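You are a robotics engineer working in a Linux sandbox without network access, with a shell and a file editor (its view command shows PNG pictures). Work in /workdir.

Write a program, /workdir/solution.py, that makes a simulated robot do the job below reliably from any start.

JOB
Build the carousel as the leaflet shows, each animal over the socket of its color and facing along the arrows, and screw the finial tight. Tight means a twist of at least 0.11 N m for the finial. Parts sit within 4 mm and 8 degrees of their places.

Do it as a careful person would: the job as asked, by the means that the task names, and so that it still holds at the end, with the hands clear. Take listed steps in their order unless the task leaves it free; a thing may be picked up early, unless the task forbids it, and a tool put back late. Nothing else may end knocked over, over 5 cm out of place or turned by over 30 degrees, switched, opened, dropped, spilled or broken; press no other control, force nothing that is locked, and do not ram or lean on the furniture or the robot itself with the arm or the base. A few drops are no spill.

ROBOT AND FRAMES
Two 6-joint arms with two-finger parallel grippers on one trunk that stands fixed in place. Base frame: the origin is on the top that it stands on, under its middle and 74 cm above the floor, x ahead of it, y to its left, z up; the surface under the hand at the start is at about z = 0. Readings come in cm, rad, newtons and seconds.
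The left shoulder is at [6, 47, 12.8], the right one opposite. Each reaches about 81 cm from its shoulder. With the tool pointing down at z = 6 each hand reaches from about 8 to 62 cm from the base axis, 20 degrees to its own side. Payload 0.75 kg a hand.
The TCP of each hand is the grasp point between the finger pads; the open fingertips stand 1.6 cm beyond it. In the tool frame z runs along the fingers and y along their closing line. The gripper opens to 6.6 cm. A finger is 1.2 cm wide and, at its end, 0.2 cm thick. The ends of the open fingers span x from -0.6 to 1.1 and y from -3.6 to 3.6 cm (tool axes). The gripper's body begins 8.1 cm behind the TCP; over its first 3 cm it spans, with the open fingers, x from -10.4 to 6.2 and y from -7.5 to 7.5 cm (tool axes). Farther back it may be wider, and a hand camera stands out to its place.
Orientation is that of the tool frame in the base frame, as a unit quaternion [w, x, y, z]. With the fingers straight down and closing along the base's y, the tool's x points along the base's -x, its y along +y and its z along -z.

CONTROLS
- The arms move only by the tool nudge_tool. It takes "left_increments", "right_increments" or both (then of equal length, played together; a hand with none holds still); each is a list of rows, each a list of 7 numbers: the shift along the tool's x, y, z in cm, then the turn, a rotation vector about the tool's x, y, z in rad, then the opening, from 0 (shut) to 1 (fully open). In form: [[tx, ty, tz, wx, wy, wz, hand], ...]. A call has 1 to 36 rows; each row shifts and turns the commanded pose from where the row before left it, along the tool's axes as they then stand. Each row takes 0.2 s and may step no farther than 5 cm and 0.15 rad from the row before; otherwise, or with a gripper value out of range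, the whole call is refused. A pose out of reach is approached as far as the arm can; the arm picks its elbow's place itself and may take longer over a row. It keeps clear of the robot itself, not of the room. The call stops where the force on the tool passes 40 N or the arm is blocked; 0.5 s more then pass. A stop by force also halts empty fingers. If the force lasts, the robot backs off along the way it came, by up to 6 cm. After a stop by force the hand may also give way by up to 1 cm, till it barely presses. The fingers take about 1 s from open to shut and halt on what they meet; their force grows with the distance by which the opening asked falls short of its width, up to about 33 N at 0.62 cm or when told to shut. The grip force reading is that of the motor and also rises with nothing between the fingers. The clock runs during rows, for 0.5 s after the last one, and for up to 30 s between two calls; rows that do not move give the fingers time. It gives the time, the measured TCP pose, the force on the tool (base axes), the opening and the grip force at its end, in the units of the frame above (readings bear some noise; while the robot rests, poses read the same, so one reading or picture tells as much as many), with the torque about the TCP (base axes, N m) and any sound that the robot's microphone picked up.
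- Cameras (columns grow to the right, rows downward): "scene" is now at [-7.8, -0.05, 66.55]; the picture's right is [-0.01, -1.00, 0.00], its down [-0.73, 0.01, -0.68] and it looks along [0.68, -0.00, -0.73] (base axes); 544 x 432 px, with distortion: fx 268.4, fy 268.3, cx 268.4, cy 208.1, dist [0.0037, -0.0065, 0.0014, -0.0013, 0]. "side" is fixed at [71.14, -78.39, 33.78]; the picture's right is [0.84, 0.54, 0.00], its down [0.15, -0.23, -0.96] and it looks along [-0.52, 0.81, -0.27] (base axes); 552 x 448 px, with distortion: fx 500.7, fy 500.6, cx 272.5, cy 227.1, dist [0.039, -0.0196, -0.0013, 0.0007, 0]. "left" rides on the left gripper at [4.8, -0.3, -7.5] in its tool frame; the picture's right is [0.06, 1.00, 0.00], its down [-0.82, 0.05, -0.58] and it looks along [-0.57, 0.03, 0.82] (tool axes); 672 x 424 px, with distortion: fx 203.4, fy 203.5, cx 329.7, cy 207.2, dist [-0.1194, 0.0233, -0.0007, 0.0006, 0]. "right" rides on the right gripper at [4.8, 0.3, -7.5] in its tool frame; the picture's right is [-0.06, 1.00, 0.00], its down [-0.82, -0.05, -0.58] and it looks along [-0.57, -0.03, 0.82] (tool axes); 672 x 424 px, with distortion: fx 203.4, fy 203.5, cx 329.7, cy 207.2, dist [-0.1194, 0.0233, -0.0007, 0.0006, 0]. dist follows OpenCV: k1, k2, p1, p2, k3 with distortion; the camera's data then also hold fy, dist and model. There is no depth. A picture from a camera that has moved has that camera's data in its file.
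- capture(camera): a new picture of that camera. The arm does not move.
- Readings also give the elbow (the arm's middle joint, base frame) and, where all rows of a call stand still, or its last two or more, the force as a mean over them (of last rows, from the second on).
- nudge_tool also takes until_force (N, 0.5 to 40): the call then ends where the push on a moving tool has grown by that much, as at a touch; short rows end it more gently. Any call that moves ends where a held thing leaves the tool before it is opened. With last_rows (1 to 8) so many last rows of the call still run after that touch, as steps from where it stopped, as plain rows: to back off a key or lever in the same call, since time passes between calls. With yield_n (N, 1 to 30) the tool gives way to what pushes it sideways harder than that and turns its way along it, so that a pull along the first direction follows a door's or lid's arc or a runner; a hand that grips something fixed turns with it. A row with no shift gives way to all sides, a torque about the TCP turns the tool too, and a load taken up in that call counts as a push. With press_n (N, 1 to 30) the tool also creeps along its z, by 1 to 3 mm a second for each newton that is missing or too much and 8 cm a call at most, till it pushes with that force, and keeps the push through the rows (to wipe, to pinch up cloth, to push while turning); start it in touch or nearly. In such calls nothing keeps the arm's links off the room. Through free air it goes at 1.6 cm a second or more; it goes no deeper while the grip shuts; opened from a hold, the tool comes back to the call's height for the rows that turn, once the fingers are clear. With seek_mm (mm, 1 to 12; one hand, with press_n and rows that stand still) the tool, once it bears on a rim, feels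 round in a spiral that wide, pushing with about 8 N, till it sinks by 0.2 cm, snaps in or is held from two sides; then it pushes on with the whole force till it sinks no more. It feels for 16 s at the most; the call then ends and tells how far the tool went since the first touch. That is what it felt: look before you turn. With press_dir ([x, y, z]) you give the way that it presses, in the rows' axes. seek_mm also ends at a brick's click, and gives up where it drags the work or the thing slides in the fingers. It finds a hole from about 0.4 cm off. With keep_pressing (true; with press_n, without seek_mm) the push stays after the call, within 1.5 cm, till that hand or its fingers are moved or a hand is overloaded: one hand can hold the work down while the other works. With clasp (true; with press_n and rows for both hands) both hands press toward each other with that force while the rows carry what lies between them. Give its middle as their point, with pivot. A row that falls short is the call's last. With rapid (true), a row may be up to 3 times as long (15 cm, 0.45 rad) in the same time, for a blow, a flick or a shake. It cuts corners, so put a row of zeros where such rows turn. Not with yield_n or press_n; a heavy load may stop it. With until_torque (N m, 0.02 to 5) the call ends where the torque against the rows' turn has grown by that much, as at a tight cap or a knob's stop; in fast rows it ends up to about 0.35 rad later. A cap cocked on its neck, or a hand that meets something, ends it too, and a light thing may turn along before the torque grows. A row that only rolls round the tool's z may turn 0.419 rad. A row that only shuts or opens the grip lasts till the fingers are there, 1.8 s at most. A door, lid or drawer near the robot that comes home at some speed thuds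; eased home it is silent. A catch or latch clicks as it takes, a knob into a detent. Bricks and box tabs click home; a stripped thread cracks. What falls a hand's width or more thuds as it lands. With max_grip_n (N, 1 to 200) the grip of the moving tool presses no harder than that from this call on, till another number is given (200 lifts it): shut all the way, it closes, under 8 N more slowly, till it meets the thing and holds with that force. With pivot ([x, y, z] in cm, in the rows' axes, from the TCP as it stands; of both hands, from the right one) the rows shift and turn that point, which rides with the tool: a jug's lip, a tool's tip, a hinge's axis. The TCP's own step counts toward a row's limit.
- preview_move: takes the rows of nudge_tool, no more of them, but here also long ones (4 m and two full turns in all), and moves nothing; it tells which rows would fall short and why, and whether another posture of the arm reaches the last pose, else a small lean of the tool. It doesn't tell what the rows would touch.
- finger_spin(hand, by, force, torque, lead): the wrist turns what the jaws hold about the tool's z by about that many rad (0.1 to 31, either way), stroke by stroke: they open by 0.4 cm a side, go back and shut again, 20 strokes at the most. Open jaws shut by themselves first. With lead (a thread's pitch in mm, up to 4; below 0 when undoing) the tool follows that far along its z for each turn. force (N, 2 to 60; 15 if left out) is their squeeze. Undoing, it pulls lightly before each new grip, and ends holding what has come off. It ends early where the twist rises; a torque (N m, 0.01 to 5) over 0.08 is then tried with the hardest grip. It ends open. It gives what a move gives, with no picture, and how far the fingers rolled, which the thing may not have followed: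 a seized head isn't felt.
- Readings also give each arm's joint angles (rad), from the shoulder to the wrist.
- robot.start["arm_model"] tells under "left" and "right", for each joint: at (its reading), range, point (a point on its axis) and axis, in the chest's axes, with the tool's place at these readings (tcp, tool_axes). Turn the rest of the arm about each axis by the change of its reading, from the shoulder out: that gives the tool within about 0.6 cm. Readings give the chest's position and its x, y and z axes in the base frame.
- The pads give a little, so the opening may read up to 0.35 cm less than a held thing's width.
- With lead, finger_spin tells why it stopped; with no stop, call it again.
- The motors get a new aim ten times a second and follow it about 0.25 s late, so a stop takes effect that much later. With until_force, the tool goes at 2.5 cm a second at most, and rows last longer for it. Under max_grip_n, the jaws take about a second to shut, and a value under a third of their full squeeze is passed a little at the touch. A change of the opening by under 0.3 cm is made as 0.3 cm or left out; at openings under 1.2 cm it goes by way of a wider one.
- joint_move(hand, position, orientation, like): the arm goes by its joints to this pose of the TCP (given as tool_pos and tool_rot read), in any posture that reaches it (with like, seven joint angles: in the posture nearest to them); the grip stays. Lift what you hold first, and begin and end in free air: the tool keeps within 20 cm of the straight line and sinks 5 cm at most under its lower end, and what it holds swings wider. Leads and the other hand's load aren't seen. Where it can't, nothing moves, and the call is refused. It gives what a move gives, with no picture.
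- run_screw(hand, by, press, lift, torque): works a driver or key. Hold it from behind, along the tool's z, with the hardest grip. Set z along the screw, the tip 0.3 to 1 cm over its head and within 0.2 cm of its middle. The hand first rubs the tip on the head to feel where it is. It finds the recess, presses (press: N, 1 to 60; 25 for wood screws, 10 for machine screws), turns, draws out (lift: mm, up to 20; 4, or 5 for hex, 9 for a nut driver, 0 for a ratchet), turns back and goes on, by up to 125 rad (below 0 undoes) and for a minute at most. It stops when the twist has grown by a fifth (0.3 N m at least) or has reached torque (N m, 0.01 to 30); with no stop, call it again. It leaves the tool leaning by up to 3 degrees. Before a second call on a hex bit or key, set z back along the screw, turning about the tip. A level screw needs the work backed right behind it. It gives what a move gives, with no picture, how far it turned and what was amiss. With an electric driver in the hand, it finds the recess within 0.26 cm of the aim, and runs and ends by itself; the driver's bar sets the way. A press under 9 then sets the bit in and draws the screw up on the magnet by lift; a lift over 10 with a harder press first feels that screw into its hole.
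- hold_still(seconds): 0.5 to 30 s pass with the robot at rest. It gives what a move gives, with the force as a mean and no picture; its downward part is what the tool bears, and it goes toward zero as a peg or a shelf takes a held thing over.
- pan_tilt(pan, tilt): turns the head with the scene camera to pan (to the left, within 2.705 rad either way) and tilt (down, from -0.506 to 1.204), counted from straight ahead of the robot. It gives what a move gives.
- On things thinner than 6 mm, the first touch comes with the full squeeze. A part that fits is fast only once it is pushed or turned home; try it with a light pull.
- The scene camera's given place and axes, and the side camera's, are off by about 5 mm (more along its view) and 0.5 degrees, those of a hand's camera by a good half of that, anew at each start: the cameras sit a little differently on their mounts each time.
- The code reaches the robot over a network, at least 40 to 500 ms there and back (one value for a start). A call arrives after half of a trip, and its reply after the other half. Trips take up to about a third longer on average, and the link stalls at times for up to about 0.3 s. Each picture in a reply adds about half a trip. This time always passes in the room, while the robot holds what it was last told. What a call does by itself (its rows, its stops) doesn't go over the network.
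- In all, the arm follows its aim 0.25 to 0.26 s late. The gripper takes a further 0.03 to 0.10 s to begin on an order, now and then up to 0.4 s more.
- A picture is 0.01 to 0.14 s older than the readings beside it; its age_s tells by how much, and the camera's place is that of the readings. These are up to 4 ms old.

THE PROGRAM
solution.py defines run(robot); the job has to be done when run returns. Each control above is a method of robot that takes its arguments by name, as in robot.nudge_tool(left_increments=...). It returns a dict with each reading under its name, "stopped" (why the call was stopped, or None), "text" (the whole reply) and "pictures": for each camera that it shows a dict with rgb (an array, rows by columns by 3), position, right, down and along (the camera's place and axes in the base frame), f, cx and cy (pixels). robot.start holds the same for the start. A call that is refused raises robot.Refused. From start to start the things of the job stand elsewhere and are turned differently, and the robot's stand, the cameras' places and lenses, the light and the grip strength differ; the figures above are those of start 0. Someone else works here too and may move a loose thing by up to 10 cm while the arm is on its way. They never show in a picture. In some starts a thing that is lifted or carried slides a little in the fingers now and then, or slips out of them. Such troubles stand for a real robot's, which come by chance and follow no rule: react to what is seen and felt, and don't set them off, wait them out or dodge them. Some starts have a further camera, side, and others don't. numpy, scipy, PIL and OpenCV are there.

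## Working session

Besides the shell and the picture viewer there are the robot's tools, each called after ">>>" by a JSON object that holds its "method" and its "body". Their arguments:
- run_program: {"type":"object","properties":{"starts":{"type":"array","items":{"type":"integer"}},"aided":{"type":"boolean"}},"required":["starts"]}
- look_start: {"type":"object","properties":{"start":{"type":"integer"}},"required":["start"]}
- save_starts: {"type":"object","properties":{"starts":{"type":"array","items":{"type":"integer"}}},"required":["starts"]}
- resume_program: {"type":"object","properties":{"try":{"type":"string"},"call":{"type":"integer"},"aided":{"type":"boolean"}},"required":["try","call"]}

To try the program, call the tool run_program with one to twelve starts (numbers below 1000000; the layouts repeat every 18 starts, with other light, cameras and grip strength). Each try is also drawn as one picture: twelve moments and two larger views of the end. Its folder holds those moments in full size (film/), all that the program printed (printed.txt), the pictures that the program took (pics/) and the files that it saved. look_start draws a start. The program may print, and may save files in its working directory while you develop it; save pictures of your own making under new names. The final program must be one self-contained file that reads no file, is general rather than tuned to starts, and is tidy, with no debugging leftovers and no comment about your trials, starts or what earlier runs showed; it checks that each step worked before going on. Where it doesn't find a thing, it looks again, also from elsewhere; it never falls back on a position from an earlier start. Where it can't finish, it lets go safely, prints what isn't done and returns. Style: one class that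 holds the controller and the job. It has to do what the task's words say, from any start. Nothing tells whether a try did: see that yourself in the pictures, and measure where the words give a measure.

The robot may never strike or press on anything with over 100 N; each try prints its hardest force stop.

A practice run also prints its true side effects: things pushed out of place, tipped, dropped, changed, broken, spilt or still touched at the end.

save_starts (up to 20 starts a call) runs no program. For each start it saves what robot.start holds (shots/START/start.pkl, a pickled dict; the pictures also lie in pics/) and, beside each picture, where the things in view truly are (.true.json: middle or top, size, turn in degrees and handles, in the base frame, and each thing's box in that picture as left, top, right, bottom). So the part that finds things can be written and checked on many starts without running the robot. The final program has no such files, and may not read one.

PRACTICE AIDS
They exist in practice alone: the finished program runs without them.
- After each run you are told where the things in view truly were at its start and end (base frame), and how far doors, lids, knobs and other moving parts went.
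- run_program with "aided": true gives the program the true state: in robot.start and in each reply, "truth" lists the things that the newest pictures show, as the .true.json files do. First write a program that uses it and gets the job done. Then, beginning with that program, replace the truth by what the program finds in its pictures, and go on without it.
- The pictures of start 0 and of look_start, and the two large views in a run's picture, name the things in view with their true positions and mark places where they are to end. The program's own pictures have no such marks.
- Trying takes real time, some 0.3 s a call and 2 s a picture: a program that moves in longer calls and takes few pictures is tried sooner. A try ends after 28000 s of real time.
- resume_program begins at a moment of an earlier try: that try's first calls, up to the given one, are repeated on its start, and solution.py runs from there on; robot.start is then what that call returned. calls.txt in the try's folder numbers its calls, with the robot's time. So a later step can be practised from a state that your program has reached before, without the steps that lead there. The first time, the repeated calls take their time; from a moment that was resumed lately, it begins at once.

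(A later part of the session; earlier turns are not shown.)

```bash
cd /workdir; cat src/e_find.py; sed -n '225,439p' src/c_vision.py
```

```text
    # ---- finding the parts

    def note(self, shape, pose, sure):
        thing = SimpleNamespace(shape=shape, pose=pose, sure=sure, seated=False, socket=None)
        self.things.append(thing)
        return thing

    def forget(self, thing):
        self.things = [other for other in self.things if other is not thing]

    def head_view(self):
        """A head picture, aligned with the board, with the arms and the leaflet masked."""
        picture = self.robot.capture(camera="scene")["pictures"]["scene"]
        view = make_view(picture, self.to_world @ picture_pose(picture), self.head_gain)
        hidden = np.uint8(silhouette(view, [LEAFLET], np.eye(4)))
        for arm in self.arms:
            balls, tool = self.bulk(arm), self.tool(arm)
            elbow = spot_of(arm.base @ turn(Z, arm.joints[0]) @ turn(Y, arm.joints[1]), UPPER_ARM)
            links = np.r_[np.linspace(arm.base[:3, 3], elbow, 10), np.linspace(elbow, spot_of(tool, -HAND * UP), 10)]
            points = carry(inverse(view.pose), np.r_[carry(tool, balls[:, :3]), links])
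            for point, radius in zip(points, np.r_[balls[:, 3], np.full(20, 4.0)] + 0.7):
                if point[2] > 10:
                    cv2.circle(hidden, np.int32(pixels(view, point)).tolist(), int(view.focal[0] * radius / point[2]), 1, -1)
        view.free = hidden == 0
        start = view.pose
        step, _ = align([(view, BOARD), (view, BASE)], lambda x: [inverse(start @ twist(x))] * 2,
                        [0.5] * 3 + [0.01] * 3, (8, 5, 3, 2))
        view.pose = start @ twist(step)
        return view

    def surveys(self):
        """Looks over the table ever more thoroughly, and pauses after each look."""
        table = carry(self.to_world, block((3, -54, 0), (63, 54, 0)))
        yield self.survey(self.head_view(), table)
        for arm in self.arms:
            self.park(arm)
        yield self.survey(self.head_view(), table)
        for spot in SEARCH_SPOTS:
            for view in self.views_of(SimpleNamespace(shape=CANOPY, pose=shift(spot)), 1):
                yield self.survey(view, lathe([(16, 0)], spot))

    def survey(self, view, region):
        """Forgets things that a view shows to be gone, and notes the patches in a region that nothing explains."""
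        free = view.free & ~silhouette(view, [LEAFLET], np.eye(4))
        view.free = free & ~self.drawn(view, [thing for thing in self.things if thing.seated])
        for thing in self.things:
            if not thing.seated and thing.shape is not POLE:
                shown = read_mask(view.free, project(view, carry(thing.pose, thing.shape.corners))).mean()
                least = 0.7 if thing.shape.radius > 5 else 0.35 if thing.sure else np.inf
                if shown > 0.6 and coverage(view, thing.shape, thing.pose)[1] < least:
                    self.forget(thing)
        view.free = free & silhouette(view, [region], np.eye(4))
        self.note_patches(view)

    @staticmethod
    def drawn(view, things, moved=np.eye(4)):
        return silhouette(view, [carry(thing.pose, piece) for thing in things for piece in thing.shape.pieces], moved)

    def bare_base(self, view):
        """The pixels in which the base shows."""
        covered = self.drawn(view, [thing for thing in self.things if thing.seated and thing.shape is PLATFORM])
        return silhouette(view, BASE.pieces, np.eye(4)) & widen(~covered, 2)

    def track_platform(self, view):
        """Measures how the platform has turned and shifted, and takes what rides on it along.

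        One socket in view is enough to follow a small turn; a large one takes two.
        """
        platform, free = self.seated(PLATFORM), view.free
        riders = [thing for thing in self.things if thing.seated and thing.socket]
        column = [t for t in self.things if t.sure and t.socket is None and t.pose[2, 3] > platform.pose[2, 3] + 0.5
                  and (t.seated or t.shape.radius > 5)]
        scale = view.focal[0] / length(view.pose[:3, 3] - platform.pose[:3, 3])
        view.free = clear = free & ~widen(self.drawn(view, column) | silhouette(view, MAST.pieces, np.eye(4)), scale)
        most, moved = 0.8 * scale ** 2, np.eye(4)
        for k, guess in enumerate([*platform.pose @ turn(Z, np.array([0, -0.08, 0.08, -0.2, 0.2])), turn_to_sockets([view], platform.pose)]):
            far = guess[:3, 0] @ platform.pose[:3, 0] < np.cos(0.25)
            view.free = clear & ~widen(self.drawn(view, riders, guess @ inverse(platform.pose) if far else np.eye(4)), 1)
            pose, share = fit_pose([view], PLATFORM, guess, [0.2, 0.2, 0.1, 1e-4, 1e-4, 0.1], (6, 4, 3, 2))
            shown = sorted(np.sum(silhouette(view, PLATFORM.coats[paint], pose) & view.free & (paint_map(view, paint) > 0.5))
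                           for paint in SOCKET_PAINTS)
            votes = sum(shown) * share * (1 + 0.1 * (k == 0))
            if votes > most and (not far or shown[-2] > 0.4 * scale ** 2):
                most, moved = votes, shift([*pose[:2, 3], platform.pose[2, 3]]) @ turn(Z, heading(pose[:3, 0])) @ inverse(platform.pose)
        view.free = free
        for thing in (platform, *riders):
            thing.pose = moved @ thing.pose

    def note_patches(self, view):
        """Notes a guess for each colored patch that no known thing explains."""
        scale = view.focal[0] / view.pose[2, 3]
        for shapes in ([PLATFORM], [CANOPY], [POLE], *([s for s in SMALL_PARTS if s.patch == paint] for paint in PAINTS)):
            shapes = [shape for shape in shapes if self.wanted(shape)]
            if not shapes:
                continue
            paint, large = shapes[0].patch, shapes[0].radius > 5
            pieces = [carry(thing.pose, piece) for thing in self.things for coat, pieces in thing.shape.coats.items()
                      for piece in pieces if paint in (coat, thing.shape.patch) or (coat, paint) == ("wood", "orange")
                      or thing.shape.radius > 5 and not thing.sure and paint != "streak"]
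            known = silhouette(view, pieces + [LETTERING] * (paint == "streak"), np.eye(4)) | self.bare_base(view) & (paint == "purple")
            paint = "brass" if shapes[0] is WASHER else paint
            for blob in find_blobs(view, paint, (25 if large else 0.5) * scale ** 2, ~widen(known, 0.7 * scale), large * 1.5 * scale):
                rim = ground(view, np.argwhere(blob)[:, ::-1], 2.0)
                area = blob.sum() * (length(rim.mean(0) - view.pose[:3, 3]) / view.focal[0]) ** 2
                (x, y), sides, angle = cv2.minAreaRect(np.float32(rim[:, :2]))
                (narrow, wide), pose = sorted(sides), shift([x, y, self.floor(np.array([x, y]))])
                if paint == "streak":
                    if 5 < wide < 16 and narrow < 3:
                        lying = turn(Z, (angle + 90 * (sides[1] > sides[0])) * DEG) @ turn(Y, np.pi / 2)
                        self.note(POLE, pose @ shift(POLE.radius * UP) @ lying @ shift(-POLE.middle), False)
                elif narrow > 11 and wide < 26 if large else 1 < area < 45:
                    self.note(min(shapes, key=lambda s: abs(np.log(area / s.area))), pose, False)

    def wanted(self, shape):
        """Whether a part of this shape is not yet accounted for."""
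        return sum(thing.shape is shape and thing.sure for thing in self.things) < shape.count

    @staticmethod
    def floor(spot):
        return BOARD_TOP * bool(np.all(np.abs(spot[:2] - BOARD.middle[:2]) < np.ptp(BOARD.corners[:, :2], axis=0) / 2))

    def mask(self, view, thing):
        """Masks what stands in front of a thing, and other things of its color."""
        eye, spot = view.pose[:3, 3], spot_of(thing.pose, thing.shape.middle)
        heights, alike, ahead = carry(thing.pose, thing.shape.corners)[:, 2], [], []
        for shape, pose in [(MAST, np.eye(4)), *((t.shape, t.pose) for t in self.things if t is not thing and t.sure)]:
            threaded = shape in (MAST, POLE) and length(pose[:2, 3] - spot[:2]) < 0.8
            level = heights.max() if threaded else heights.min() + 0.15
            for paint, piece in ((paint, carry(pose, piece)) for paint, coat in shape.coats.items() for piece in coat):
                upper = np.maximum(piece, (-np.inf, -np.inf, level))
                if thing.shape.patch in (paint, shape.patch):
                    alike.append(piece)
                elif piece[:, 2].max() > level + 0.1 and (length(upper.mean(0)[:2] - eye[:2]) < length(spot[:2] - eye[:2]) + 0.8
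                                                          or length(upper.mean(0) - eye) < length(spot - eye) - 1.5):
                    ahead.append(upper)
        view.free &= ~widen(silhouette(view, alike, np.eye(4)) | self.bare_base(view) & (thing.shape.patch == "purple"), 3)
        view.free &= ~widen(silhouette(view, ahead, np.eye(4)), 2)
        return view

    def vantage(self, arm, thing, taken):
        """Joint angles for a clear, slanting look at a thing from a side not yet taken, and that side; or None."""
        spot, solids = spot_of(thing.pose, thing.shape.middle), self.solids(thing)
        azimuths, tilts, rolls, spans = np.array(list(product(range(-180, 180, 15), (0, 15, 30, 45), (0, 90, 180, -90), (0, 2.5, 5)))).T
        poses = self.viewpoint(arm, spot, aim(self.bearing(arm, spot) + azimuths * DEG, tilts * DEG, rolls * DEG),
                               (14 + 1.2 * max(thing.shape.radius, thing.shape.height / 2) + spans)[:, None])
        joints, room = self.solve(arm, poses)
        ways = unit((poses @ arm.mount)[:, :3, 3] - spot)
        costs = np.abs(joints - arm.joints) @ [1, 1, 1, 0.3, 0.3, 0.25] + 3 * np.abs(np.arccos(ways[:, 2]) - 33 * DEG) + spans / 8
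        for way in taken:
            costs += 8 * np.maximum(0, 45 * DEG - np.arccos(np.clip(ways @ way, -1, 1)))
        costs[(room < 0.05) | (poses[:, 2, 3] < LOOKING_HEIGHT)] = np.inf
        order = np.argsort(costs)[:min(400, np.isfinite(costs).sum())]
        if not len(order):
            return None
        lines = spot + ways[order, None] * np.arange(2.0, 14)[:, None]
        costs = costs[order] + 2.5 * np.maximum(0, 1.2 - distance(solids, lines).min(1))
        costs[self.clearance(arm, joints[order], hand_balls(WIDEST), self.solids()) < 1.8] = np.inf
        return (joints[order[costs.argmin()]], ways[order[costs.argmin()]]) if np.isfinite(costs.min()) else None

    def views_of(self, thing, count):
        """Yields close views of a thing, each from another side."""
        taken = []
        for arm in sorted(self.arms, key=lambda a: length(thing.pose[:2, 3] - a.base[:2, 3]) + 6 * a.parked):
            while not arm.load and len(taken) < count and (vantage := self.vantage(arm, thing, taken)):
                self.travel(arm, vantage[0], opening=WIDEST)
                taken.append(vantage[1])
                yield self.look(arm)

    def examine(self, thing):
        """Looks at a thing closely to tell what it is and how it lies; forgets it if it is not there."""
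        spot, shapes = spot_of(thing.pose, thing.shape.middle), [thing.shape]
        if not thing.sure and thing.shape.radius < 5:
            shapes += [s for s in SMALL_PARTS if s.patch == thing.shape.patch and s is not thing.shape and self.wanted(s)]
        views, score = [], 0.0
        for view in self.views_of(thing, 4):
            views.append(self.mask(view, thing))
            if len(views) > 1:
                shape, (pose, score) = max(((s, locate(views, s, spot)) for s in shapes), key=lambda option: option[1][1])
                if score > 0.75 or pose is None and len(views) > 2:
                    break
        if score < 0.55:
            self.forget(thing)
            return False
        thing.shape, thing.pose, thing.sure = shape, settle(views, shape, pose), True
        return True

    def find(self, station):
        """A loose part for a station, with its place and that of its neighbors known."""
        shape = station.shape
        for _ in self.surveys():
            guesses = [t for t in self.things if not t.sure and t.shape.patch == shape.patch and (t.shape.radius > 5) == (shape.radius > 5)]
            for guess in sorted(guesses, key=lambda t: t.shape is not shape):
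                if self.wanted(shape):
                    self.examine(guess)
            if not self.wanted(shape):
                break
        else:
            for pose in (station.seats[0], *DECK_SPOTS):
                if self.wanted(shape):
                    self.examine(self.note(shape, pose, False))
        loose = [thing for thing in self.things if thing.shape is shape and thing.sure and not thing.seated]
        if not loose:
            raise Setback(f"the {shape.name} is not in view")
        thing = min(loose, key=lambda t: min(length(t.pose[:2, 3] - station.mouth[:2]), 15))
        for other in self.things:
            if not other.sure and length(other.pose[:2, 3] - thing.pose[:2, 3]) < 6 + other.shape.radius + shape.radius:
                self.examine(other)
        return thing

    """
    spread = np.asarray(spread, float)
    values = np.zeros(len(spread)) if start is None else np.array(start, float)
    share = 0.0
    for reach in reaches:
        matches = [match_contour(view, shape, seen, reach) for (view, shape), seen in zip(pairs, place(values))]

        def misses(trial):
            return np.concatenate([np.sum(pixels(view, carry(seen, points)) * normals, 1) - edges
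                                   for (view, _), seen, (points, normals, edges, _) in zip(pairs, place(trial), matches)])

        miss = misses(values)
        slopes = np.stack([(misses(values + 1e-4 * step) - miss) / 1e-4 for step in np.eye(len(values))], 1)
        for _ in range(3):
            weights = 1 / (1 + (4 * miss / reach) ** 2) / max(1, reach / 2)
            change = np.linalg.solve(slopes.T @ (slopes * weights[:, None]) + np.diag(spread ** -2),
                                     -slopes.T @ (miss * weights) - values / spread ** 2)
            values, miss = values + change, miss + slopes @ change
        share = np.sum(np.exp(-miss ** 2)) / max(12, sum(match[3] for match in matches))
    return values, share


def fit_pose(views, shape, pose, spread, reaches=(6, 4, 3, 2, 2), pivot=None):
    """Refines a shape's pose; `spread` holds shifts along, then turns about the axes of `pivot`."""
    pivot = shift(spot_of(pose, shape.middle)) if pivot is None else pivot
    eyes, local = [inverse(view.pose) @ pivot for view in views], inverse(pivot) @ pose

    def place(step):
        moved = twist(step) @ local
        return [eye @ moved for eye in eyes]

    step, share = align([(view, shape) for view in views], place, spread, reaches)
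    return pivot @ twist(step) @ local, share


def best_fit(view, shape, poses, spread, reaches=(6, 4, 3, 2, 2), pivot=None, enough=0.7):
    """The best fit from several guesses, the likeliest first, and its score from 0 to 1."""
    best = (poses[0], 0.0)
    for k, pose in enumerate(poses):
        pose, share = fit_pose([view], shape, pose, spread, reaches, pivot)
        score = share * min(1.0, 1.15 * coverage(view, shape, pose)[1])
        if score > best[1] + 0.08 * (k > 0):
            best = (pose, score)
        if best[1] > enough:
            break
    return best


def find_blobs(view, paint, least, allowed=True, bridge=0):
    """Masks of the connected patches of a paint, largest first; gaps up to twice `bridge` are closed."""
    painted = close_gaps((paint_map(view, paint) > 0.5) & allowed, bridge)
    count, labels, stats, _ = cv2.connectedComponentsWithStats(np.uint8(painted & view.free & allowed))
    areas = stats[:, cv2.CC_STAT_AREA]
    return [labels == k for k in sorted(range(1, count), key=lambda k: -areas[k])[:12] if areas[k] >= least]


def centroid(mask):
    return np.argwhere(mask).mean(0)[::-1]


def nearest_blob(view, paint, spot, size):
    """The patch of a paint that best passes for a thing of a size near a spot, or None."""
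    scale = view.focal[0] / length(spot - view.pose[:3, 3])
    middle = project(view, [spot])[0]
    blobs = [(length(centroid(blob) - middle) / scale + 0.5 * abs(np.log(blob.sum() / (size * scale) ** 2)), k, blob)
             for k, blob in enumerate(find_blobs(view, paint, 0.12 * (size * scale) ** 2, bridge=size * scale / 25))]
    return min(blobs)[2] if blobs and min(blobs)[0] < 3.5 + size / 4 else None


def allow_glare(view, shape, spot):
    """Lets the washed-out faces of a small part near a spot count as painted."""
    middle, span, vivid = BLEACHED[shape.patch]
    hue, saturation, _ = np.moveaxis(view.hsv, 2, 0)
    pale = (np.abs((hue - middle + 180) % 360 - 180) < span) & (saturation > vivid) & (view.picture["rgb"].max(2) > 225)
    view.paints[shape.patch] = match = np.maximum(paint_map(view, shape.patch), pale)
    if shape is FINIAL and (blob := nearest_blob(view, shape.patch, spot, shape.height)) is not None:
        hull = cv2.convexHull(np.int32(np.argwhere(blob)[:, ::-1]))  # its lit side may be as pale as the table
        centre, radius = cv2.minEnclosingCircle(hull)
        cv2.fillConvexPoly(match, hull, 1.0)
        cv2.circle(match, np.rint(centre).astype(int).tolist(), int(0.92 * radius), 1.0, -1)
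    return view


def tangent_planes(view, blob):
    """Planes through the camera that touch a patch all round, as normals and offsets."""
    rim = np.argwhere(widen(blob, 1) & ~blob)[:, ::-1]
    rays = unit(sight(view, rim) @ view.pose[:3, :3].T)
    middle = unit(rays.mean(0))
    across = unit(np.cross(middle, view.pose[:3, 1]))
    ways = carry(turn(Z, np.arange(24) * 15 * DEG), [(1, 0, 0)])[:, 0, :2] @ np.array([across, np.cross(middle, across)])
    reaches = rays @ ways.T / (rays @ middle)[:, None]
    normals = unit(ways - (reaches.max(0) - 0.5 / view.focal[0])[:, None] * middle)
    normals = normals[read_mask(view.free, rim[reaches.argmax(0)])]
    return normals, normals @ view.pose[:3, 3]


def attitudes(shape):
    """Orientations that cover all the ways in which a part may stand, lie or lean."""
    if shape.radius > 5:
        return np.eye(4)[None]
    rings = [(lean, max(1, round(np.sin(lean * DEG) * 28))) for lean in range(0, 91 if shape.two_ended else 181, 15)]
    axes = np.concatenate([turn(Z, np.arange(count) * 2 * np.pi / count) @ turn(Y, lean * DEG) for lean, count in rings])
    spins = turn(Z, np.arange(1 if shape.rounded else 24) * 15 * DEG)
    return (axes[:, None] @ spins).reshape(-1, 4, 4)


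def filled(blob):
    patch = np.zeros(blob.shape, np.uint8)
    return cv2.drawContours(patch, cv2.findContours(np.uint8(blob), cv2.RETR_EXTERNAL, cv2.CHAIN_APPROX_SIMPLE)[0], -1, 1, -1) > 0


def agreement(views, blobs, shape, pose):
    """How well a shape's silhouettes match the patches, from 0 to 1."""
    shares = []
    for view, blob in zip(views, blobs):
        drawn, patch = silhouette(view, shape.pieces, pose) & view.free, filled(blob)
        shares.append(np.sum(drawn & patch) / np.sum(drawn | patch))
    return np.mean(shares)


def coverage(view, shape, pose):
    """The share of a shape's silhouette that is in plain view, and the share of that which bears its paints."""
    drawn = silhouette(view, shape.pieces, pose)
    visible = drawn & view.free
    painted = np.max([paint_map(view, paint)[visible] for paint in shape.coats], 0)
    return visible.sum() / max(1, drawn.sum()), painted.sum() / max(1, visible.sum())


def turn_to_sockets(views, pose):
    """Turns the platform's pose until its sockets lie on their colors."""
    poses = pose @ turn(Z, np.arange(180) * 2 * DEG)
    votes = np.zeros(len(poses))
    for view, paint in product(views, SOCKET_PAINTS):
        spots = carry(poses, lathe([(0.7, SOCKET_TOP), (0.8, SOCKET_FLOOR + 0.3)], socket_spot(paint), 8))
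        votes += np.sqrt(read_mask((paint_map(view, paint) > 0.5) & view.free, project(view, spots)).sum(1))
    return poses[votes.argmax()]


def slide_to_ends(view, pose, pads, sides):
    """Slides a held pole and turns it between the pads until its ends (-1 lower, 1 upper) lie where the white ends."""
    slides, angles = np.array(list(product(np.linspace(-1.8, 1.8, 73), np.linspace(-0.4, 0.4, 81)))).T
    poses = pads @ turn(Y, angles) @ inverse(pads) @ pose @ shift(np.outer(slides, UP))
    white = cv2.GaussianBlur((2 * view.rgb.min(2) - view.rgb.max(2)) * paint_map(view, "white"), (0, 0), 0.8)
    scores = -0.25 * (np.abs(slides) > 0.01) - 0.15 * np.abs(slides) - 1.5 * np.abs(angles)
    for side in sides:
        rays = spot_of(poses, POLE.middle + side * (POLE.height / 2 - 0.08) * UP) - view.pose[:3, 3]
        axes = side * poses[:, :3, 2]
        slant = np.sum(axes * unit(rays), 1, keepdims=True)
        reaches = POLE.radius * np.abs(slant) + np.outer(length(rays), (-0.01, 0.01))
        spots = view.pose[:3, 3] + rays[:, None] + reaches[..., None] * unit(axes - slant * unit(rays))[:, None]
        inner, outer = cv2.remap(white, np.float32(project(view, spots)), None, cv2.INTER_LINEAR).T
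        scores += np.tanh(np.maximum(inner - outer, 0) / 0.2)
    return poses[scores.argmax()]


def hole_agrees(view, poses):
    """Which poses of the finial have its hole where a dark spot shows on it, or turned away if none does."""
    rays, value = poses[:, :3, 3] - view.pose[:3, 3], view.hsv[..., 2]
    facing, scale = np.sum(unit(rays) * poses[:, :3, 2], 1), view.focal[0] / length(rays).mean()
    around = cv2.morphologyEx(value, cv2.MORPH_CLOSE, disc(0.6 * scale))
    dark = (value < 0.6 * around) & ~widen(~(silhouette(view, FINIAL.pieces, poses[0]) & view.free), 2)
    spots = project(view, poses[:, :3, 3])
    if dark.sum() < 0.06 * scale ** 2:
        return (facing < 0.45) | ~read_mask(view.free, spots)
    return (facing > 0.1) & (length(spots - centroid(dark)) < 0.5 * scale) | (dark.sum() < 0.15 * scale ** 2) & (facing < 0.45)


def locate(views, shape, spot):
    """A part's pose near a spot, in whatever attitude, and how well it explains the views (0 to 1)."""
    size = np.prod(np.ptp(shape.corners, axis=0)) ** (1 / 3) if shape.radius < 5 else 1.4 * shape.radius
    found = [(view, nearest_blob(view, "brass" if shape is WASHER else shape.patch, spot, size)) for view in views]
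    views, blobs = [view for view, blob in found if blob is not None], [blob for _, blob in found if blob is not None]
    if len(views) < 2:
        return None, 0.0
    normals, offsets = (np.concatenate(part) for part in zip(*map(tangent_planes, views, blobs)))
    if len(normals) < 16:
        return None, 0.0
    turned = attitudes(shape)
    goals = offsets - np.array([(corners @ normals.T).max(0) for corners in carry(turned, shape.corners - shape.middle)])
    weights = np.ones(goals.shape)
    for _ in range(4):
        weighted = weights[..., None] * normals
        middles = np.linalg.solve(np.swapaxes(weighted, 1, 2) @ normals + 1e-3 * np.eye(3),
                                  (np.sum(weighted * goals[..., None], 1) + 1e-3 * spot)[..., None])[..., 0]
        weights = 1 / (1 + ((middles @ normals.T - goals) / 0.15) ** 2)
    poses, misfit, best = shift(middles) @ turned @ shift(-shape.middle), -np.log(weights).mean(1), (None, 0.0)
    if shape is FINIAL:
        misfit[0] = 0
        misfit[~np.all([hole_agrees(view, poses) for view in views], 0)] = np.inf
    for _ in range(4 if shape.rounded else 10):
        k = misfit.argmin()
        if np.isinf(misfit[k]):
            break
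        favored = shape is FINIAL and k == 0  # its outline says little, and it mostly stands upright
        pose = turn_to_sockets(views, poses[k]) if shape is PLATFORM else poses[k]
        pose, share = fit_pose(views, shape, pose, [0.5] * 3 + [1e-4 if favored else 0.3] * 3)
        fit = coverage(views[0], shape, pose)[1] if shape.radius > 5 else agreement(views, blobs, shape, pose)
        best = max(best, (pose, (fit + share) / 2 + 0.04 * favored), key=lambda option: option[1])
        likeness = np.einsum("nij,ij->nj", turned[:, :3, :3], turned[k, :3, :3])
        misfit[(likeness[:, 2] if shape.rounded else likeness.min(1)) > np.cos(25 * DEG)] = np.inf
    return best


def settle(views, shape, pose):
    """Takes a part that nearly stands or lies flat to do so, where the views bear that out."""
    middle, ways = spot_of(pose, shape.middle), pose[:3, :3].T
    ups = [ways[2], -ways[2], *([unit(UP - ways[2] * ways[2, 2])] if shape.rounded else [ways[1], -ways[1]])]
    up = max(ups, key=lambda way: way[2])
    if up[2] < np.cos(9 * DEG):
        return pose
    level = shift(middle) @ twist(np.r_[0, 0, 0, np.cross(up, UP)]) @ shift(-middle) @ pose
    level, share = fit_pose(views, shape, level, [0.3, 0.3, 0.3, 1e-4, 1e-4, 0.2], (3, 2, 2))
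    return level if share > 0.85 * fit_pose(views, shape, pose, [1e-4] * 6, (2,))[1] else pose
```

```bash
cd /workdir; cat src/g_work.py; grep -n "SMALL_PARTS\|^PAINTS" -A3 src/b_parts.py src/c_vision.py | head -30; python3 t98.py 038_start117
```

```text
    # ---- handling the parts

    def grasp(self, thing, move):
        """Checks from just above that a part is still where it was, and grips it."""
        arm, shape = move.arm, thing.shape
        self.shunned.append(move.pose @ inverse(move.hold))
        self.travel(arm, self.solve(arm, shift(5 * UP) @ self.shunned[-1])[0], opening=min(WIDEST, move.width + 2 * SLACK))
        view = self.mask(self.look(arm), thing)
        pose, share = best_fit(view, shape, shift(2.2 * NEARBY) @ move.pose, [0.3, 0.3, 0.05, 0.004, 0.004, 0.02], (8, 5, 3, 2, 2))
        if share < 0.35:
            thing.sure = False
            raise Setback(f"the {shape.name} is no longer where it was")
        tool = pose @ inverse(move.hold)
        way = UP - tool[:3, 1] * tool[2, 1]  # upward, yet midway between the fingers
        height = np.clip(carry(pose, shape.corners)[:, 2].max() + 0.4 - spot_of(tool, FINGER[-1, 0] * UP)[2], 2, 4.5)
        arm.opening = min(WIDEST, move.width + SLACK)
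        self.slide(arm, shift(height * way / way[2]) @ tool, speed=2, tolerance=0.2)
        self.slide(arm, tool, tolerance=0.13)
        self.grip(arm, 0)
        if abs(arm.width - move.width) > 0.65 or arm.width < EMPTY:
            self.grip(arm, max(move.width, arm.width) + SLACK)
            thing.sure = False
            raise Setback(f"the fingers have missed the {shape.name}")
        miss = untwist(inverse(self.tool(arm)) @ tool)
        arm.load, arm.hold, arm.held = thing, twist(miss * [1, 0, 1, 0, 1, 0]) @ move.hold, move.width
        arm.share, arm.tries, arm.dabs = 1.0, 0, []

    def pick(self, thing, move):
        self.grasp(thing, move)
        self.rise(move.arm, 5)
        self.feel(move.arm)
        self.shunned.pop()

    def check_load(self, arm):
        """Opens fingers that have lost their part, since they may have shut on a rod instead."""
        thing = arm.load
        if thing and arm.width < min(1.0, arm.held - 0.55):
            thing.pose, thing.sure, arm.load = shift([*self.tip(arm)[:2], 3.0]), False, None
            self.grip(arm, 2 * SLACK)
            raise Setback(f"the {thing.shape.name} has slipped out of the hand")

    def feel(self, arm, entered=False):
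        """Measures how the part sits in the hand; returns the view, with the part masked."""
        self.check_load(arm)
        shape, view = arm.load.shape, self.look(arm)
        pads, large = view.tool @ shift([0.35, 0, 1]), shape.radius > 5
        slips = [twist([x, 0, z, 0, angle, 0]) for x, z, angle in SLIPS if abs(angle) <= shape.swing]
        guesses = pads @ np.array(slips) @ inverse(pads) @ view.tool @ arm.hold
        reaches = (14, 8, 5, 3, 2, 2) if large else (8, 5, 3, 2, 2)
        if shape is POLE:
            shown = (1,) if entered else (-1, 1)  # a socket hides the lower end
            guesses, reaches = [slide_to_ends(view, guesses[0], pads, shown)], (4, 3, 2, 2)
        if shape is PLATFORM:
            guesses = np.array([turn_to_sockets([view], pose) for pose in guesses])
        spread = [0.15, 0.05, 0.1, 0.01 + 0.01 * large, 0.015 if shape is WASHER else 0.04, 0.01 + 0.01 * large]
        pose, arm.share = best_fit(view, shape, guesses, spread, reaches, pads, enough=min(0.7, 0.85 * arm.share))
        arm.hold = inverse(view.tool) @ pose
        view.free &= ~widen(silhouette(view, shape.pieces, pose), 3)
        return view

    def release(self, arm):
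        """Lets go where the hand is, and rises."""
        if arm.load:
            arm.load.pose = self.tool(arm) @ arm.hold
        self.grip(arm, max(arm.held, arm.width) + SLACK)
        arm.load = None
        with suppress(Setback):
            self.rise(arm, 4)

    def put(self, arm, rests=None):
        """Sets the held part down: in a given resting pose, else where it was or wherever there is room."""
        thing, solids, extra = arm.load, self.solids(arm.load, floors=False), [0.0]
        if rests is None:
            rests, extra = self.rests(thing, solids)
            if thing.shape is not POLE and length(thing.pose[:2, 3]) > BASE.radius + 1:
                rests, extra = np.array([*rests, thing.pose]), [*extra, 1.0 + 5 * (lean_of(thing.pose) > 0.1)]
        poses = (rests[:, None] @ twins(thing.shape)).reshape(-1, 4, 4)
        tools = poses @ inverse(arm.hold)
        joints, costs = self.stretch(arm, tools, 5.0)
        usable = np.isfinite(costs) & (tools[:, 2, 2] < -0.3)
        if not usable.any():
            raise Setback(f"no place to set the {thing.shape.name} down")
        lifts = np.maximum(0, 0.05 - self.clearance(arm, joints, hand_balls(arm.held + SLACK), solids + FLOORS))
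        costs += np.repeat(extra, len(twins(thing.shape))) + 4 * tools[:, 2, 1] ** 2 + 20 * lifts
        costs[usable] += np.minimum(self.crowding(arm, joints[usable], np.full(usable.sum(), arm.held), solids), 20)
        best = np.where(usable, costs, np.inf).argmin()
        rest = shift(lifts[best] * UP) @ poses[best]
        self.travel(arm, self.solve(arm, shift(5 * UP) @ rest @ inverse(arm.hold))[0])
        self.feel(arm)
        tool = rest @ inverse(arm.hold)
        with suppress(Setback):
            self.slide(arm, shift(UP) @ tool, tolerance=0.3)
            self.glide(arm, self.line(arm, shift(-0.15 * UP) @ tool), speed=0.5, free=False)
        self.release(arm)
        thing.pose = poses[best]
        self.examine(thing)

    # ---- threading a part

    def lookout(self, arm, entry, mouth):
        """Joint angles near a tool pose from which the mouth shows past the held part and the fingers."""
        view, solids = arm.view, self.solids(arm.load)
        hand = view.pose @ inverse(arm.mount)
        free = ~widen(silhouette(view, finger_pieces(arm.width), hand) | silhouette(view, arm.load.shape.pieces, hand @ arm.hold), 6)
        spans, angles = np.array(list(product(np.arange(0, 16, 0.5), np.arange(-180, 180, 20) * DEG))).T
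        steps = spot_of(turn(Z, heading(entry[:3, 0]) + angles), (1, 0, 0)) * spans[:, None]
        tools = shift(steps + 1.3 * UP) @ entry
        joints, room = self.solve(arm, tools)
        shown = read_mask(free, pixels(view, carry(inverse(tools @ arm.mount), lathe([(0.9, 0)], mouth, 8)))).all(1)
        usable = shown & (room > 0.02) & (np.abs(joints - self.solve(arm, entry)[0]).max(1) < 0.7)
        costs = spans[usable] + 5 * np.maximum(0, 1.5 - self.clearance(arm, joints[usable], self.bulk(arm), solids))
        for k in np.flatnonzero(usable)[costs.argsort(kind="stable")]:
            way = self.line(arm, shift(1.3 * UP) @ entry, tools[k], joints[k])
            ray = mouth + np.linspace(0.25, 0.9, 12)[:, None] * (spot_of(tools[k], arm.mount[:3, 3]) - mouth)
            if self.clearance(arm, np.vstack([joints[k], way]), self.bulk(arm), solids).min() > 0.5 and distance(solids, ray).min() > 0.5:
                return joints[k]
        return self.solve(arm, shift(1.3 * UP) @ entry)[0]

    def sight_mouth(self, view, station):
        """Where the top of the mast, of a pole or of a socket is, as seen in a view, and how well it shows."""
        if station.shape is FINIAL:
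            shape, pose = RING, self.seated(RING).pose
        elif station.socket is None:
            shape, pose = MAST_TIP if station.shape in (CANOPY, RING) else MAST, np.eye(4)
        elif station.shape is POLE:
            shape, pose = SOCKETS[station.socket], shift(station.mouth - SOCKET_TOP * UP)
        else:
            shape, pose = POLE, shift(station.mouth - POLE.height * UP)
        if shape is not RING:
            view.free &= silhouette(view, [lathe([(1.7, -0.6), (1.7, 0)], station.mouth)], np.eye(4))
        guesses = shift(3.3 * NEARBY) @ pose
        found, share = best_fit(view, shape, guesses, [0.3, 0.3, 0.1 if shape is RING else 1e-3, 1e-4, 1e-4, 1e-4], enough=0.85)
        return station.mouth + found[:3, 3] - pose[:3, 3], share

    def tip(self, arm, joints=None):
        """The lower end of the held part's bore."""
        return spot_of(self.tool(arm, joints), arm.hold[:3, 3])

    def slopes(self, arm):
        """How the held part's lower end moves with each joint."""
        return (self.tip(arm, arm.joints + 1e-4 * np.eye(6)) - self.tip(arm)).T / 1e-4

    def center(self, arm, mouth):
        """Uses the wrist, which moves finest, to bring the part where the shoulder alone will lower it onto the mouth."""
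        for _ in range(4):
            slopes = self.slopes(arm)[:, [1, 3, 4]]
            change = np.clip(np.linalg.lstsq(slopes, mouth - self.tip(arm), rcond=1e-3)[0][1:], -0.08, 0.08)
            if length(slopes[:2, 1:] @ change) < 0.05:
                break
            moving = np.r_[0, 0, 0, np.abs(slopes[:2, 1:] * change).max(0) > 0.025, 0]
            goal = arm.joints + moving * np.r_[0, 0, 0, change, 0]
            self.glide(arm, [goal + moving * np.r_[0, 0, 0, 0.012 * np.sign(slopes[2, 1:]), 0], goal], speed=0.3)

    def nod(self, arm, heights, free):
        """Brings the part's lower end to one height after the other, by the shoulder alone."""
        changes = (np.array(heights) - self.tip(arm)[2]) / self.slopes(arm)[2, 1]
        self.glide(arm, arm.joints + np.outer(changes, np.eye(6)[1]), speed=0.3, free=free)

    def dab(self, arm, mouth):
        """Lowers the part where the mouth most likely is, judging by its sighting and by the dabs so far."""
        odds = (1 + (length(AROUND) / 0.2) ** 2) ** -2
        for spot, partway in arm.dabs:
            near = np.exp(-(length((mouth + AROUND - spot)[..., :2]) / 0.13) ** 2)
            odds *= (0.02 + near ** 0.4) * (1 - 0.6 * near ** 3) if partway else 1 - 0.85 * near
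        self.center(arm, mouth + AROUND.reshape(-1, 3)[cv2.GaussianBlur(odds, (0, 0), 2).argmax()])
        self.nod(arm, [mouth[2] - 0.6], free=False)
        inside = max([mouth[2] - 0.3, *(spot[2] - 0.42 for spot, _ in arm.dabs)])
        arm.dabs.append((self.tip(arm), self.tip(arm)[2] < inside))

    def enter(self, arm, mouth, count):
        """Dabs the part at the mouth until it goes in."""
        width, hold, share = arm.width, arm.hold, arm.share
        for _ in range(count):
            self.dab(arm, mouth)
            if arm.dabs[-1][1]:
                self.nod(arm, [mouth[2] - 1.15], free=False)
                if self.tip(arm)[2] < mouth[2] - 0.85:
                    self.feel(arm, entered=True)
                    way, lean = self.tip(arm) - mouth, lean_of(self.tool(arm) @ arm.hold)
                    tipped = length(arm.hold[:3, 3] - hold[:3, 3]) > (0.15 if arm.load.shape is WASHER else 0.42)
                    if way[2] < -0.7 and length(way[:2]) < 0.7 and lean < 12 * DEG and abs(arm.width - width) < 0.2 and not tipped:
                        return True
                    arm.dabs.pop()
                    arm.hold, arm.share = hold, share  # a rod in the bore may have misled the measurement
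                    return False
            self.nod(arm, self.tip(arm)[2] + np.array([1.1, 0.6]), free=True)
        return False

    def catch_thread(self, arm, mouth, count):
        """Sets the finial on the mast and gives it a first turn, until it holds against a light pull."""
        start = self.tool(arm)
        for _ in range(count):
            self.dab(arm, mouth)
            axis, doubtful = shift(self.tip(arm)), self.tip(arm)[2] > mouth[2] + 0.4
            turns = turn(Z, np.linspace(0, -FIRST_TURN, 9)[1:])
            self.glide(arm, self.solve(arm, axis @ turns @ inverse(axis) @ shift(-0.2 * UP) @ self.tool(arm))[0], free=False)
            height = self.tip(arm)[2]
            self.nod(arm, [height + 0.9], free=False)
            rise = self.tip(arm)[2] - height
            if rise < 0.35 and (doubtful or rise > 0.15):
                self.nod(arm, [height + 1.5], free=False)
            if self.tip(arm)[2] < height + 0.35:
                return True
            self.slide(arm, shift(0.5 * UP) @ start)
            self.slide(arm, start, tolerance=0.2)
        return False

    def best_entry(self, arm, station, hold, width, thing):
        """The best seat for a held part, the tool's pose at the mouth, and how deep the hand can follow; or None."""
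        entries = shift(station.depth * UP) @ station.seats @ inverse(hold)
        costs, depths = self.lowering_costs(arm, station, entries, np.full(len(entries), width), self.solids(thing, floors=False))
        best = (costs + station.costs).argmin()
        return (best, entries[best], depths[best]) if np.isfinite(costs[best]) else None

    def sight_mast(self, thing, station, move):
        """Sights the mast with the empty hand from where it will thread a part that hides the mast."""
        arm = move.arm
        entry = self.best_entry(arm, station, move.hold, move.width, thing)[1]
        self.travel(arm, self.solve(arm, shift(UP) @ entry)[0], margin=1.5, opening=WIDEST)
        mouth, share = self.sight_mouth(self.look(arm), station)
        arm.mast = mouth if share > 0.4 else station.mouth

    def insert(self, arm, shape, socket):
        """Threads the held part, lowers it and lets go."""
        thing, station = arm.load, self.station(shape, socket)
        choice = self.best_entry(arm, station, arm.hold, arm.held, thing)
        if choice is None or arm.tries >= (1 if shape is FINIAL else len(DABS)):
            return self.put(arm)
        (best, planned, depth), mouth = choice, arm.mast
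        count, arm.tries = DABS[arm.tries], arm.tries + 1
        if shape.radius > 5:
            self.travel(arm, self.solve(arm, shift(2.5 * UP) @ planned)[0], margin=1.5)
        else:
            self.travel(arm, self.lookout(arm, planned, station.mouth), margin=1.5)
        view = self.feel(arm)
        if socket:
            self.track_platform(view)
            station = self.station(shape, socket)
        if length(untwist(inverse(planned) @ station.seats[best] @ inverse(arm.hold))[3:]) > 10 * DEG:
            return None
        if shape.radius < 5:
            mouth, share = self.sight_mouth(view, station)
            if share < 0.25 and socket and shape is not POLE:
                return self.verify(self.seated(POLE, socket))
        entry = shift(mouth - station.seats[best, :3, 3]) @ station.seats[best]
        self.slide(arm, shift(1.3 * UP) @ entry @ inverse(arm.hold), tolerance=0.3)
        self.feel(arm)
        self.slide(arm, shift(0.7 * UP) @ entry @ inverse(arm.hold), tolerance=0.2)
        if not (self.catch_thread if shape is FINIAL else self.enter)(arm, mouth, count):
            raise Setback(f"the {shape.name} does not go in")
        if shape is not FINIAL:
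            drift = (station.mouth - mouth) * (socket is not None and shape is not POLE) * depth / (POLE.height - 1.4)
            with suppress(Setback):
                self.glide(arm, self.line(arm, shift(drift - (depth - 0.05) * UP) @ entry @ inverse(arm.hold)), speed=0.8, free=False)
        self.release(arm)
        thing.pose, thing.seated, thing.socket = entry if shape is FINIAL else station.seats[best], True, socket
        return self.verify(thing, self.look(arm))

    # ---- checking and mending

    def verify(self, thing, *views):
        """Checks that a part sits in its place, looking from further sides if need be."""
        shape = thing.shape
        for view in chain(views, self.views_of(thing, 2)):
            if thing.socket or shape is PLATFORM:
                self.track_platform(view)
            pose, share = fit_pose([self.mask(view, thing)], shape, thing.pose, [0.2, 0.2, 0.3, 0.02, 0.02, 0.15])
            visible, painted = coverage(view, shape, pose)
            if share > 0.45 and visible > 0.2 and painted > 0.45 and sits(shape, pose, thing.pose):
                return
        for other in self.things:
            if other is thing or shape is POLE and other.seated and other.socket == thing.socket:
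                other.seated = other.sure = False
        self.examine(thing)
        raise Setback(f"the {shape.name} does not show in its place")

    def adjust(self, thing, station):
        """Accepts a part that is found on its rod; if it is stuck or turned there, sets it right first."""
        shape, seat = thing.shape, station.seats[0]
        if shape is PLATFORM or shape is FINIAL:
            seat = shift([0, 0, thing.pose[2, 3] if shape is FINIAL else seat[2, 3]]) @ turn(Z, heading(thing.pose[:3, 0]))
        amiss = not sits(shape, thing.pose, seat)
        if amiss:
            self.straighten(thing, shift(max(0, misplacement(shape, thing.pose, seat)[1] - 1.5) * UP) @ seat)
        thing.pose, thing.seated, thing.socket = seat, True, station.socket
        if amiss:
            self.verify(thing)

    def straighten(self, thing, goal):
        """Grips a part and moves it along and about its rod to a pose."""
        shape, holds, solids = thing.shape, holds_of(thing.shape.name), self.solids(thing, floors=False)
        costs, turned = map(np.array, zip(*(self.rest_costs(arm, shape, np.array([thing.pose, goal]), solids) for arm in self.arms)))
        side, hold = np.unravel_index(costs.sum(1).argmin(), costs[:, 0].shape)
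        if np.isinf(costs[side, :, hold].sum()):
            raise Setback(f"no way to reach the {shape.name}")
        arm, pose = self.arms[side], thing.pose @ twins(shape)[turned[side, 0, hold]]
        self.grasp(thing, SimpleNamespace(arm=arm, hold=holds.poses[hold], width=holds.widths[hold], pose=pose))
        with suppress(Setback):
            self.feel(arm)
            now, goals = self.tool(arm) @ arm.hold, goal @ twins(shape)
            goal = goals[np.sum(goals[:, :3, :3] * now[:3, :3], (1, 2)).argmax()]
            goal[:2, 3] = now[:2, 3]
            self.glide(arm, self.line(arm, goal @ inverse(arm.hold)), speed=0.5, free=False)
        self.release(arm)

    # ---- screwing the finial down

    def strokes(self):
        """The arm, and the tool's attitudes along the longest stroke that turns the finial down."""
        options = []
        for arm, tilt in product(self.arms, (15, 22, 30)):
            attitudes = aim(self.bearing(arm, (0, 0)) + np.linspace(55, -55, 12) * DEG, tilt * DEG, 0) @ shift([-0.35, 0, -1])
            usable = self.stretch(arm, shift((MAST_TOP + 0.4) * UP) @ attitudes, 3.5)[1] < STRAINED
            options.append((usable.sum() - tilt / 3 - arm.parked, arm, attitudes[usable]))
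        return max(options, key=lambda option: (len(option[2]) > 3, option[0]))[1:]

    def sight_finial(self, arm):
        """Measures where the finial is; returns the gap between it and the ring."""
        view, finial, ring = self.look(arm), self.seated(FINIAL), self.seated(RING)
        pose, score = best_fit(view, FINIAL, shift(np.outer((0, -0.4, 0.4), UP)) @ finial.pose, [0.3, 0.3, 0.2, 1e-3, 1e-3, 1e-3], enough=0.5)
        if score < 0.35:
            self.rise(arm, 4)
            self.verify(finial)
            raise Setback("the finial does not show well")
        finial.pose = pose
        view.free &= ~widen(silhouette(view, FINIAL.pieces, pose), 3)
        under = fit_pose([view], RING, shift([*pose[:2, 3], ring.pose[2, 3]]), [0.04, 0.04, 0.3, 1e-3, 1e-3, 1e-3])[0]
        return pose[2, 3] - under[2, 3] - RING.height

    def stroke(self, arm, attitudes, **options):
        """Grips the finial, turns it and goes back with open fingers; tells whether its twist has stopped the hand."""
        tools, opening, stopped = shift(self.seated(FINIAL).pose[:3, 3] + 1.4 * UP) @ attitudes, arm.opening, False
        path = self.solve(arm, tools)[0]
        self.slide(arm, tools[0], tolerance=0.12)
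        self.grip(arm, 0, max_grip_n=20)
        try:
            self.glide(arm, self.solve(arm, shift(-0.2 * UP) @ tools[1:])[0], speed=1.5, free=False, **options)
        except Setback as stop:
            stopped = "torque" in str(stop)
        self.grip(arm, opening, max_grip_n=200)
        self.glide(arm, path[np.abs(path[:, 5] - arm.joints[5]).argmin()::-1], speed=2)
        return stopped

    def tighten(self):
        """Turns the finial down on the ring until its twist has stopped the hand twice.

        The hand springs back after such a stop, so a short plain stroke comes last; the light grip limits its twist.
        """
        (arm, attitudes), stops = self.strokes(), 0
        above = shift(self.seated(FINIAL).pose[:3, 3] + 3.9 * UP) @ attitudes[0]
        self.travel(arm, self.solve(arm, above)[0], margin=1.0, opening=FINIAL.grips[0][0] + SLACK)
        for _ in range(500 // len(attitudes)):
            self.sight_finial(arm)
            if stops == 2:
                self.stroke(arm, attitudes[:4])
                break
            stops = stops + 1 if self.stroke(arm, attitudes, until_torque=TWIST) else 0
        gap = self.sight_finial(arm)
        self.rise(arm, 4)
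        if stops < 2 or gap > 0.35:
            raise Setback("the finial is not tight on the ring")
        self.tight = True

    # ---- the job

    def undone(self):
        return [(shape, socket) for shape, socket in STEPS
                if not any(thing.seated and thing.shape is shape and thing.socket == socket for thing in self.things)]

    def advance(self, shape, socket):
        """Takes the part of a step one move nearer to its place."""
        for arm in self.arms:
            if arm.load:
                self.check_load(arm)
                return self.insert(arm, shape, socket) if arm.load.shape is shape else self.put(arm)
        if shape is CANOPY:
            for thing in self.things:
                if thing.seated and not thing.shape.rounded:
                    self.verify(thing)
        station = self.station(shape, socket)
        thing = self.find(station)
        aside, above, _ = misplacement(shape, thing.pose, station.seats[0])
        if aside < 0.9 and -0.6 < above < station.depth + 0.4 and abs(thing.pose[2, 2]) > (0.99 if shape is FINIAL else 0.9):
            return self.adjust(thing, station)
        move = self.plan(thing, station)
        if shape.radius > 5 and move.rest is None:
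            self.sight_mast(thing, station, move)
        self.pick(thing, move)
        return None if move.rest is None else self.put(move.arm, move.rest[None])

    def attempt(self, action, *arguments):
        """Runs an action; after a setback, draws the hands back a little. Tells whether it went through."""
        try:
            action(*arguments)
            return True
        except (Setback, self.robot.Refused) as setback:
            print("Setback:", setback)
        for arm in self.arms:
            with suppress(Setback, self.robot.Refused):
                if arm.load:
                    self.grip(arm, 0)
                    self.check_load(arm)
            with suppress(Setback, self.robot.Refused):
                if not arm.parked:
                    self.rise(arm, 2.5)
        return False

    def build(self):
        """Works through the leaflet's steps, with a limited number of moves for each."""
        moves = Counter()
        if not any(self.attempt(self.prepare) for _ in range(3)):
            return
        while not self.tight and max(moves.values(), default=0) < MOVES:
            if steps := self.undone():
                shape, socket = steps[0]
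                moves[shape.name, socket] += 1
                self.attempt(self.advance, shape, socket)
            else:
                moves["tightening"] += MOVES / 4
                self.attempt(self.tighten)

    def finish(self):
        """Sets down what the hands still hold, clears them away and tells what is not done."""
        for arm in self.arms:
            for action in (self.put, self.put, self.release):
                if arm.load:
                    self.attempt(action, arm)
        for arm in self.arms * 3:
            if not arm.parked:
                self.attempt(self.park, arm)
        for shape, socket in self.undone():
            print(f"Not done: the {shape.name}" + (f" at the {socket} socket" if socket else ""))
        print("The carousel is built, and the finial is tight." if self.tight else "Not done: screwing the finial tight")
src/b_parts.py:132:SMALL_PARTS = (WASHER, TEAL_DRUM, YELLOW_DRUM, SHORT_BEAD, LONG_BEAD, RABBIT, DUCK, SNAIL, WHALE, RING, FINIAL)
src/b_parts.py:133:PARTS = (*SMALL_PARTS, PLATFORM, CANOPY, POLE)
src/b_parts.py-134-LEAFLET = carry(shift([20.8, 0, 0]) @ turn(Y, -60 * DEG), list(product(np.linspace(0, 30, 7), np.linspace(-21, 22, 9), (-0.5, 0))))
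src/b_parts.py-135-LETTERING = block((-11.6, -5.5, BOARD_TOP), (-10.4, 5.5, BOARD_TOP))
src/b_parts.py-136-WASHER_SPOT = (-8.5, 12.5, 2.0)
--
src/c_vision.py:4:PAINTS = {"purple": (270, 26, 0.28, 0.10), "blue": (219, 16, 0.42, 0.14), "teal": (173, 27, 0.22, 0.10),
src/c_vision.py-5-          "green": (125, 32, 0.28, 0.10), "yellow": (48, 15, 0.52, 0.20), "orange": (23, 11, 0.58, 0.22),
src/c_vision.py-6-          "red": (0, 13, 0.48, 0.15), "pink": (332, 19, 0.30, 0.22), "wood": (35, 13, 0.32, 0.25)}
src/c_vision.py-7-# hue, half its range and least saturation of a paint that strong light has washed out
(1030, 1032, 1034, 1036) 0 score 0.45 [ 15.69 -24.99   1.2 ] yaw -106 lean 90 single [0.35, 0.3, 0.16, 0.15]
(1030, 1032, 1034, 1036) 1 score 0.65 [ 15.74 -24.95   1.19] yaw -168 lean 79 single [0.5, 0.55, 0.37, 0.58]
(1041, 1043, 1045, 1047) 0 score 0.45 [ 15.78 -25.07   1.21] yaw 157 lean 79 single [0.21, 0.43, 0.25, 0.12]
(1041, 1043, 1045, 1047) 1 score 0.78 [ 15.95 -25.06   1.45] yaw 2 lean 0 single [0.83, 0.66, 0.66, 0.79]
(1067, 1069, 1071, 1073) 0 score 0.47 [ 15.77 -25.05   1.24] yaw -96 lean 90 single [0.35, 0.27, 0.12, 0.25]
(1067, 1069, 1071, 1073) 1 score 0.80 [ 15.93 -25.07   1.44] yaw 2 lean 0 single [0.68, 0.65, 0.56, 0.8]
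```

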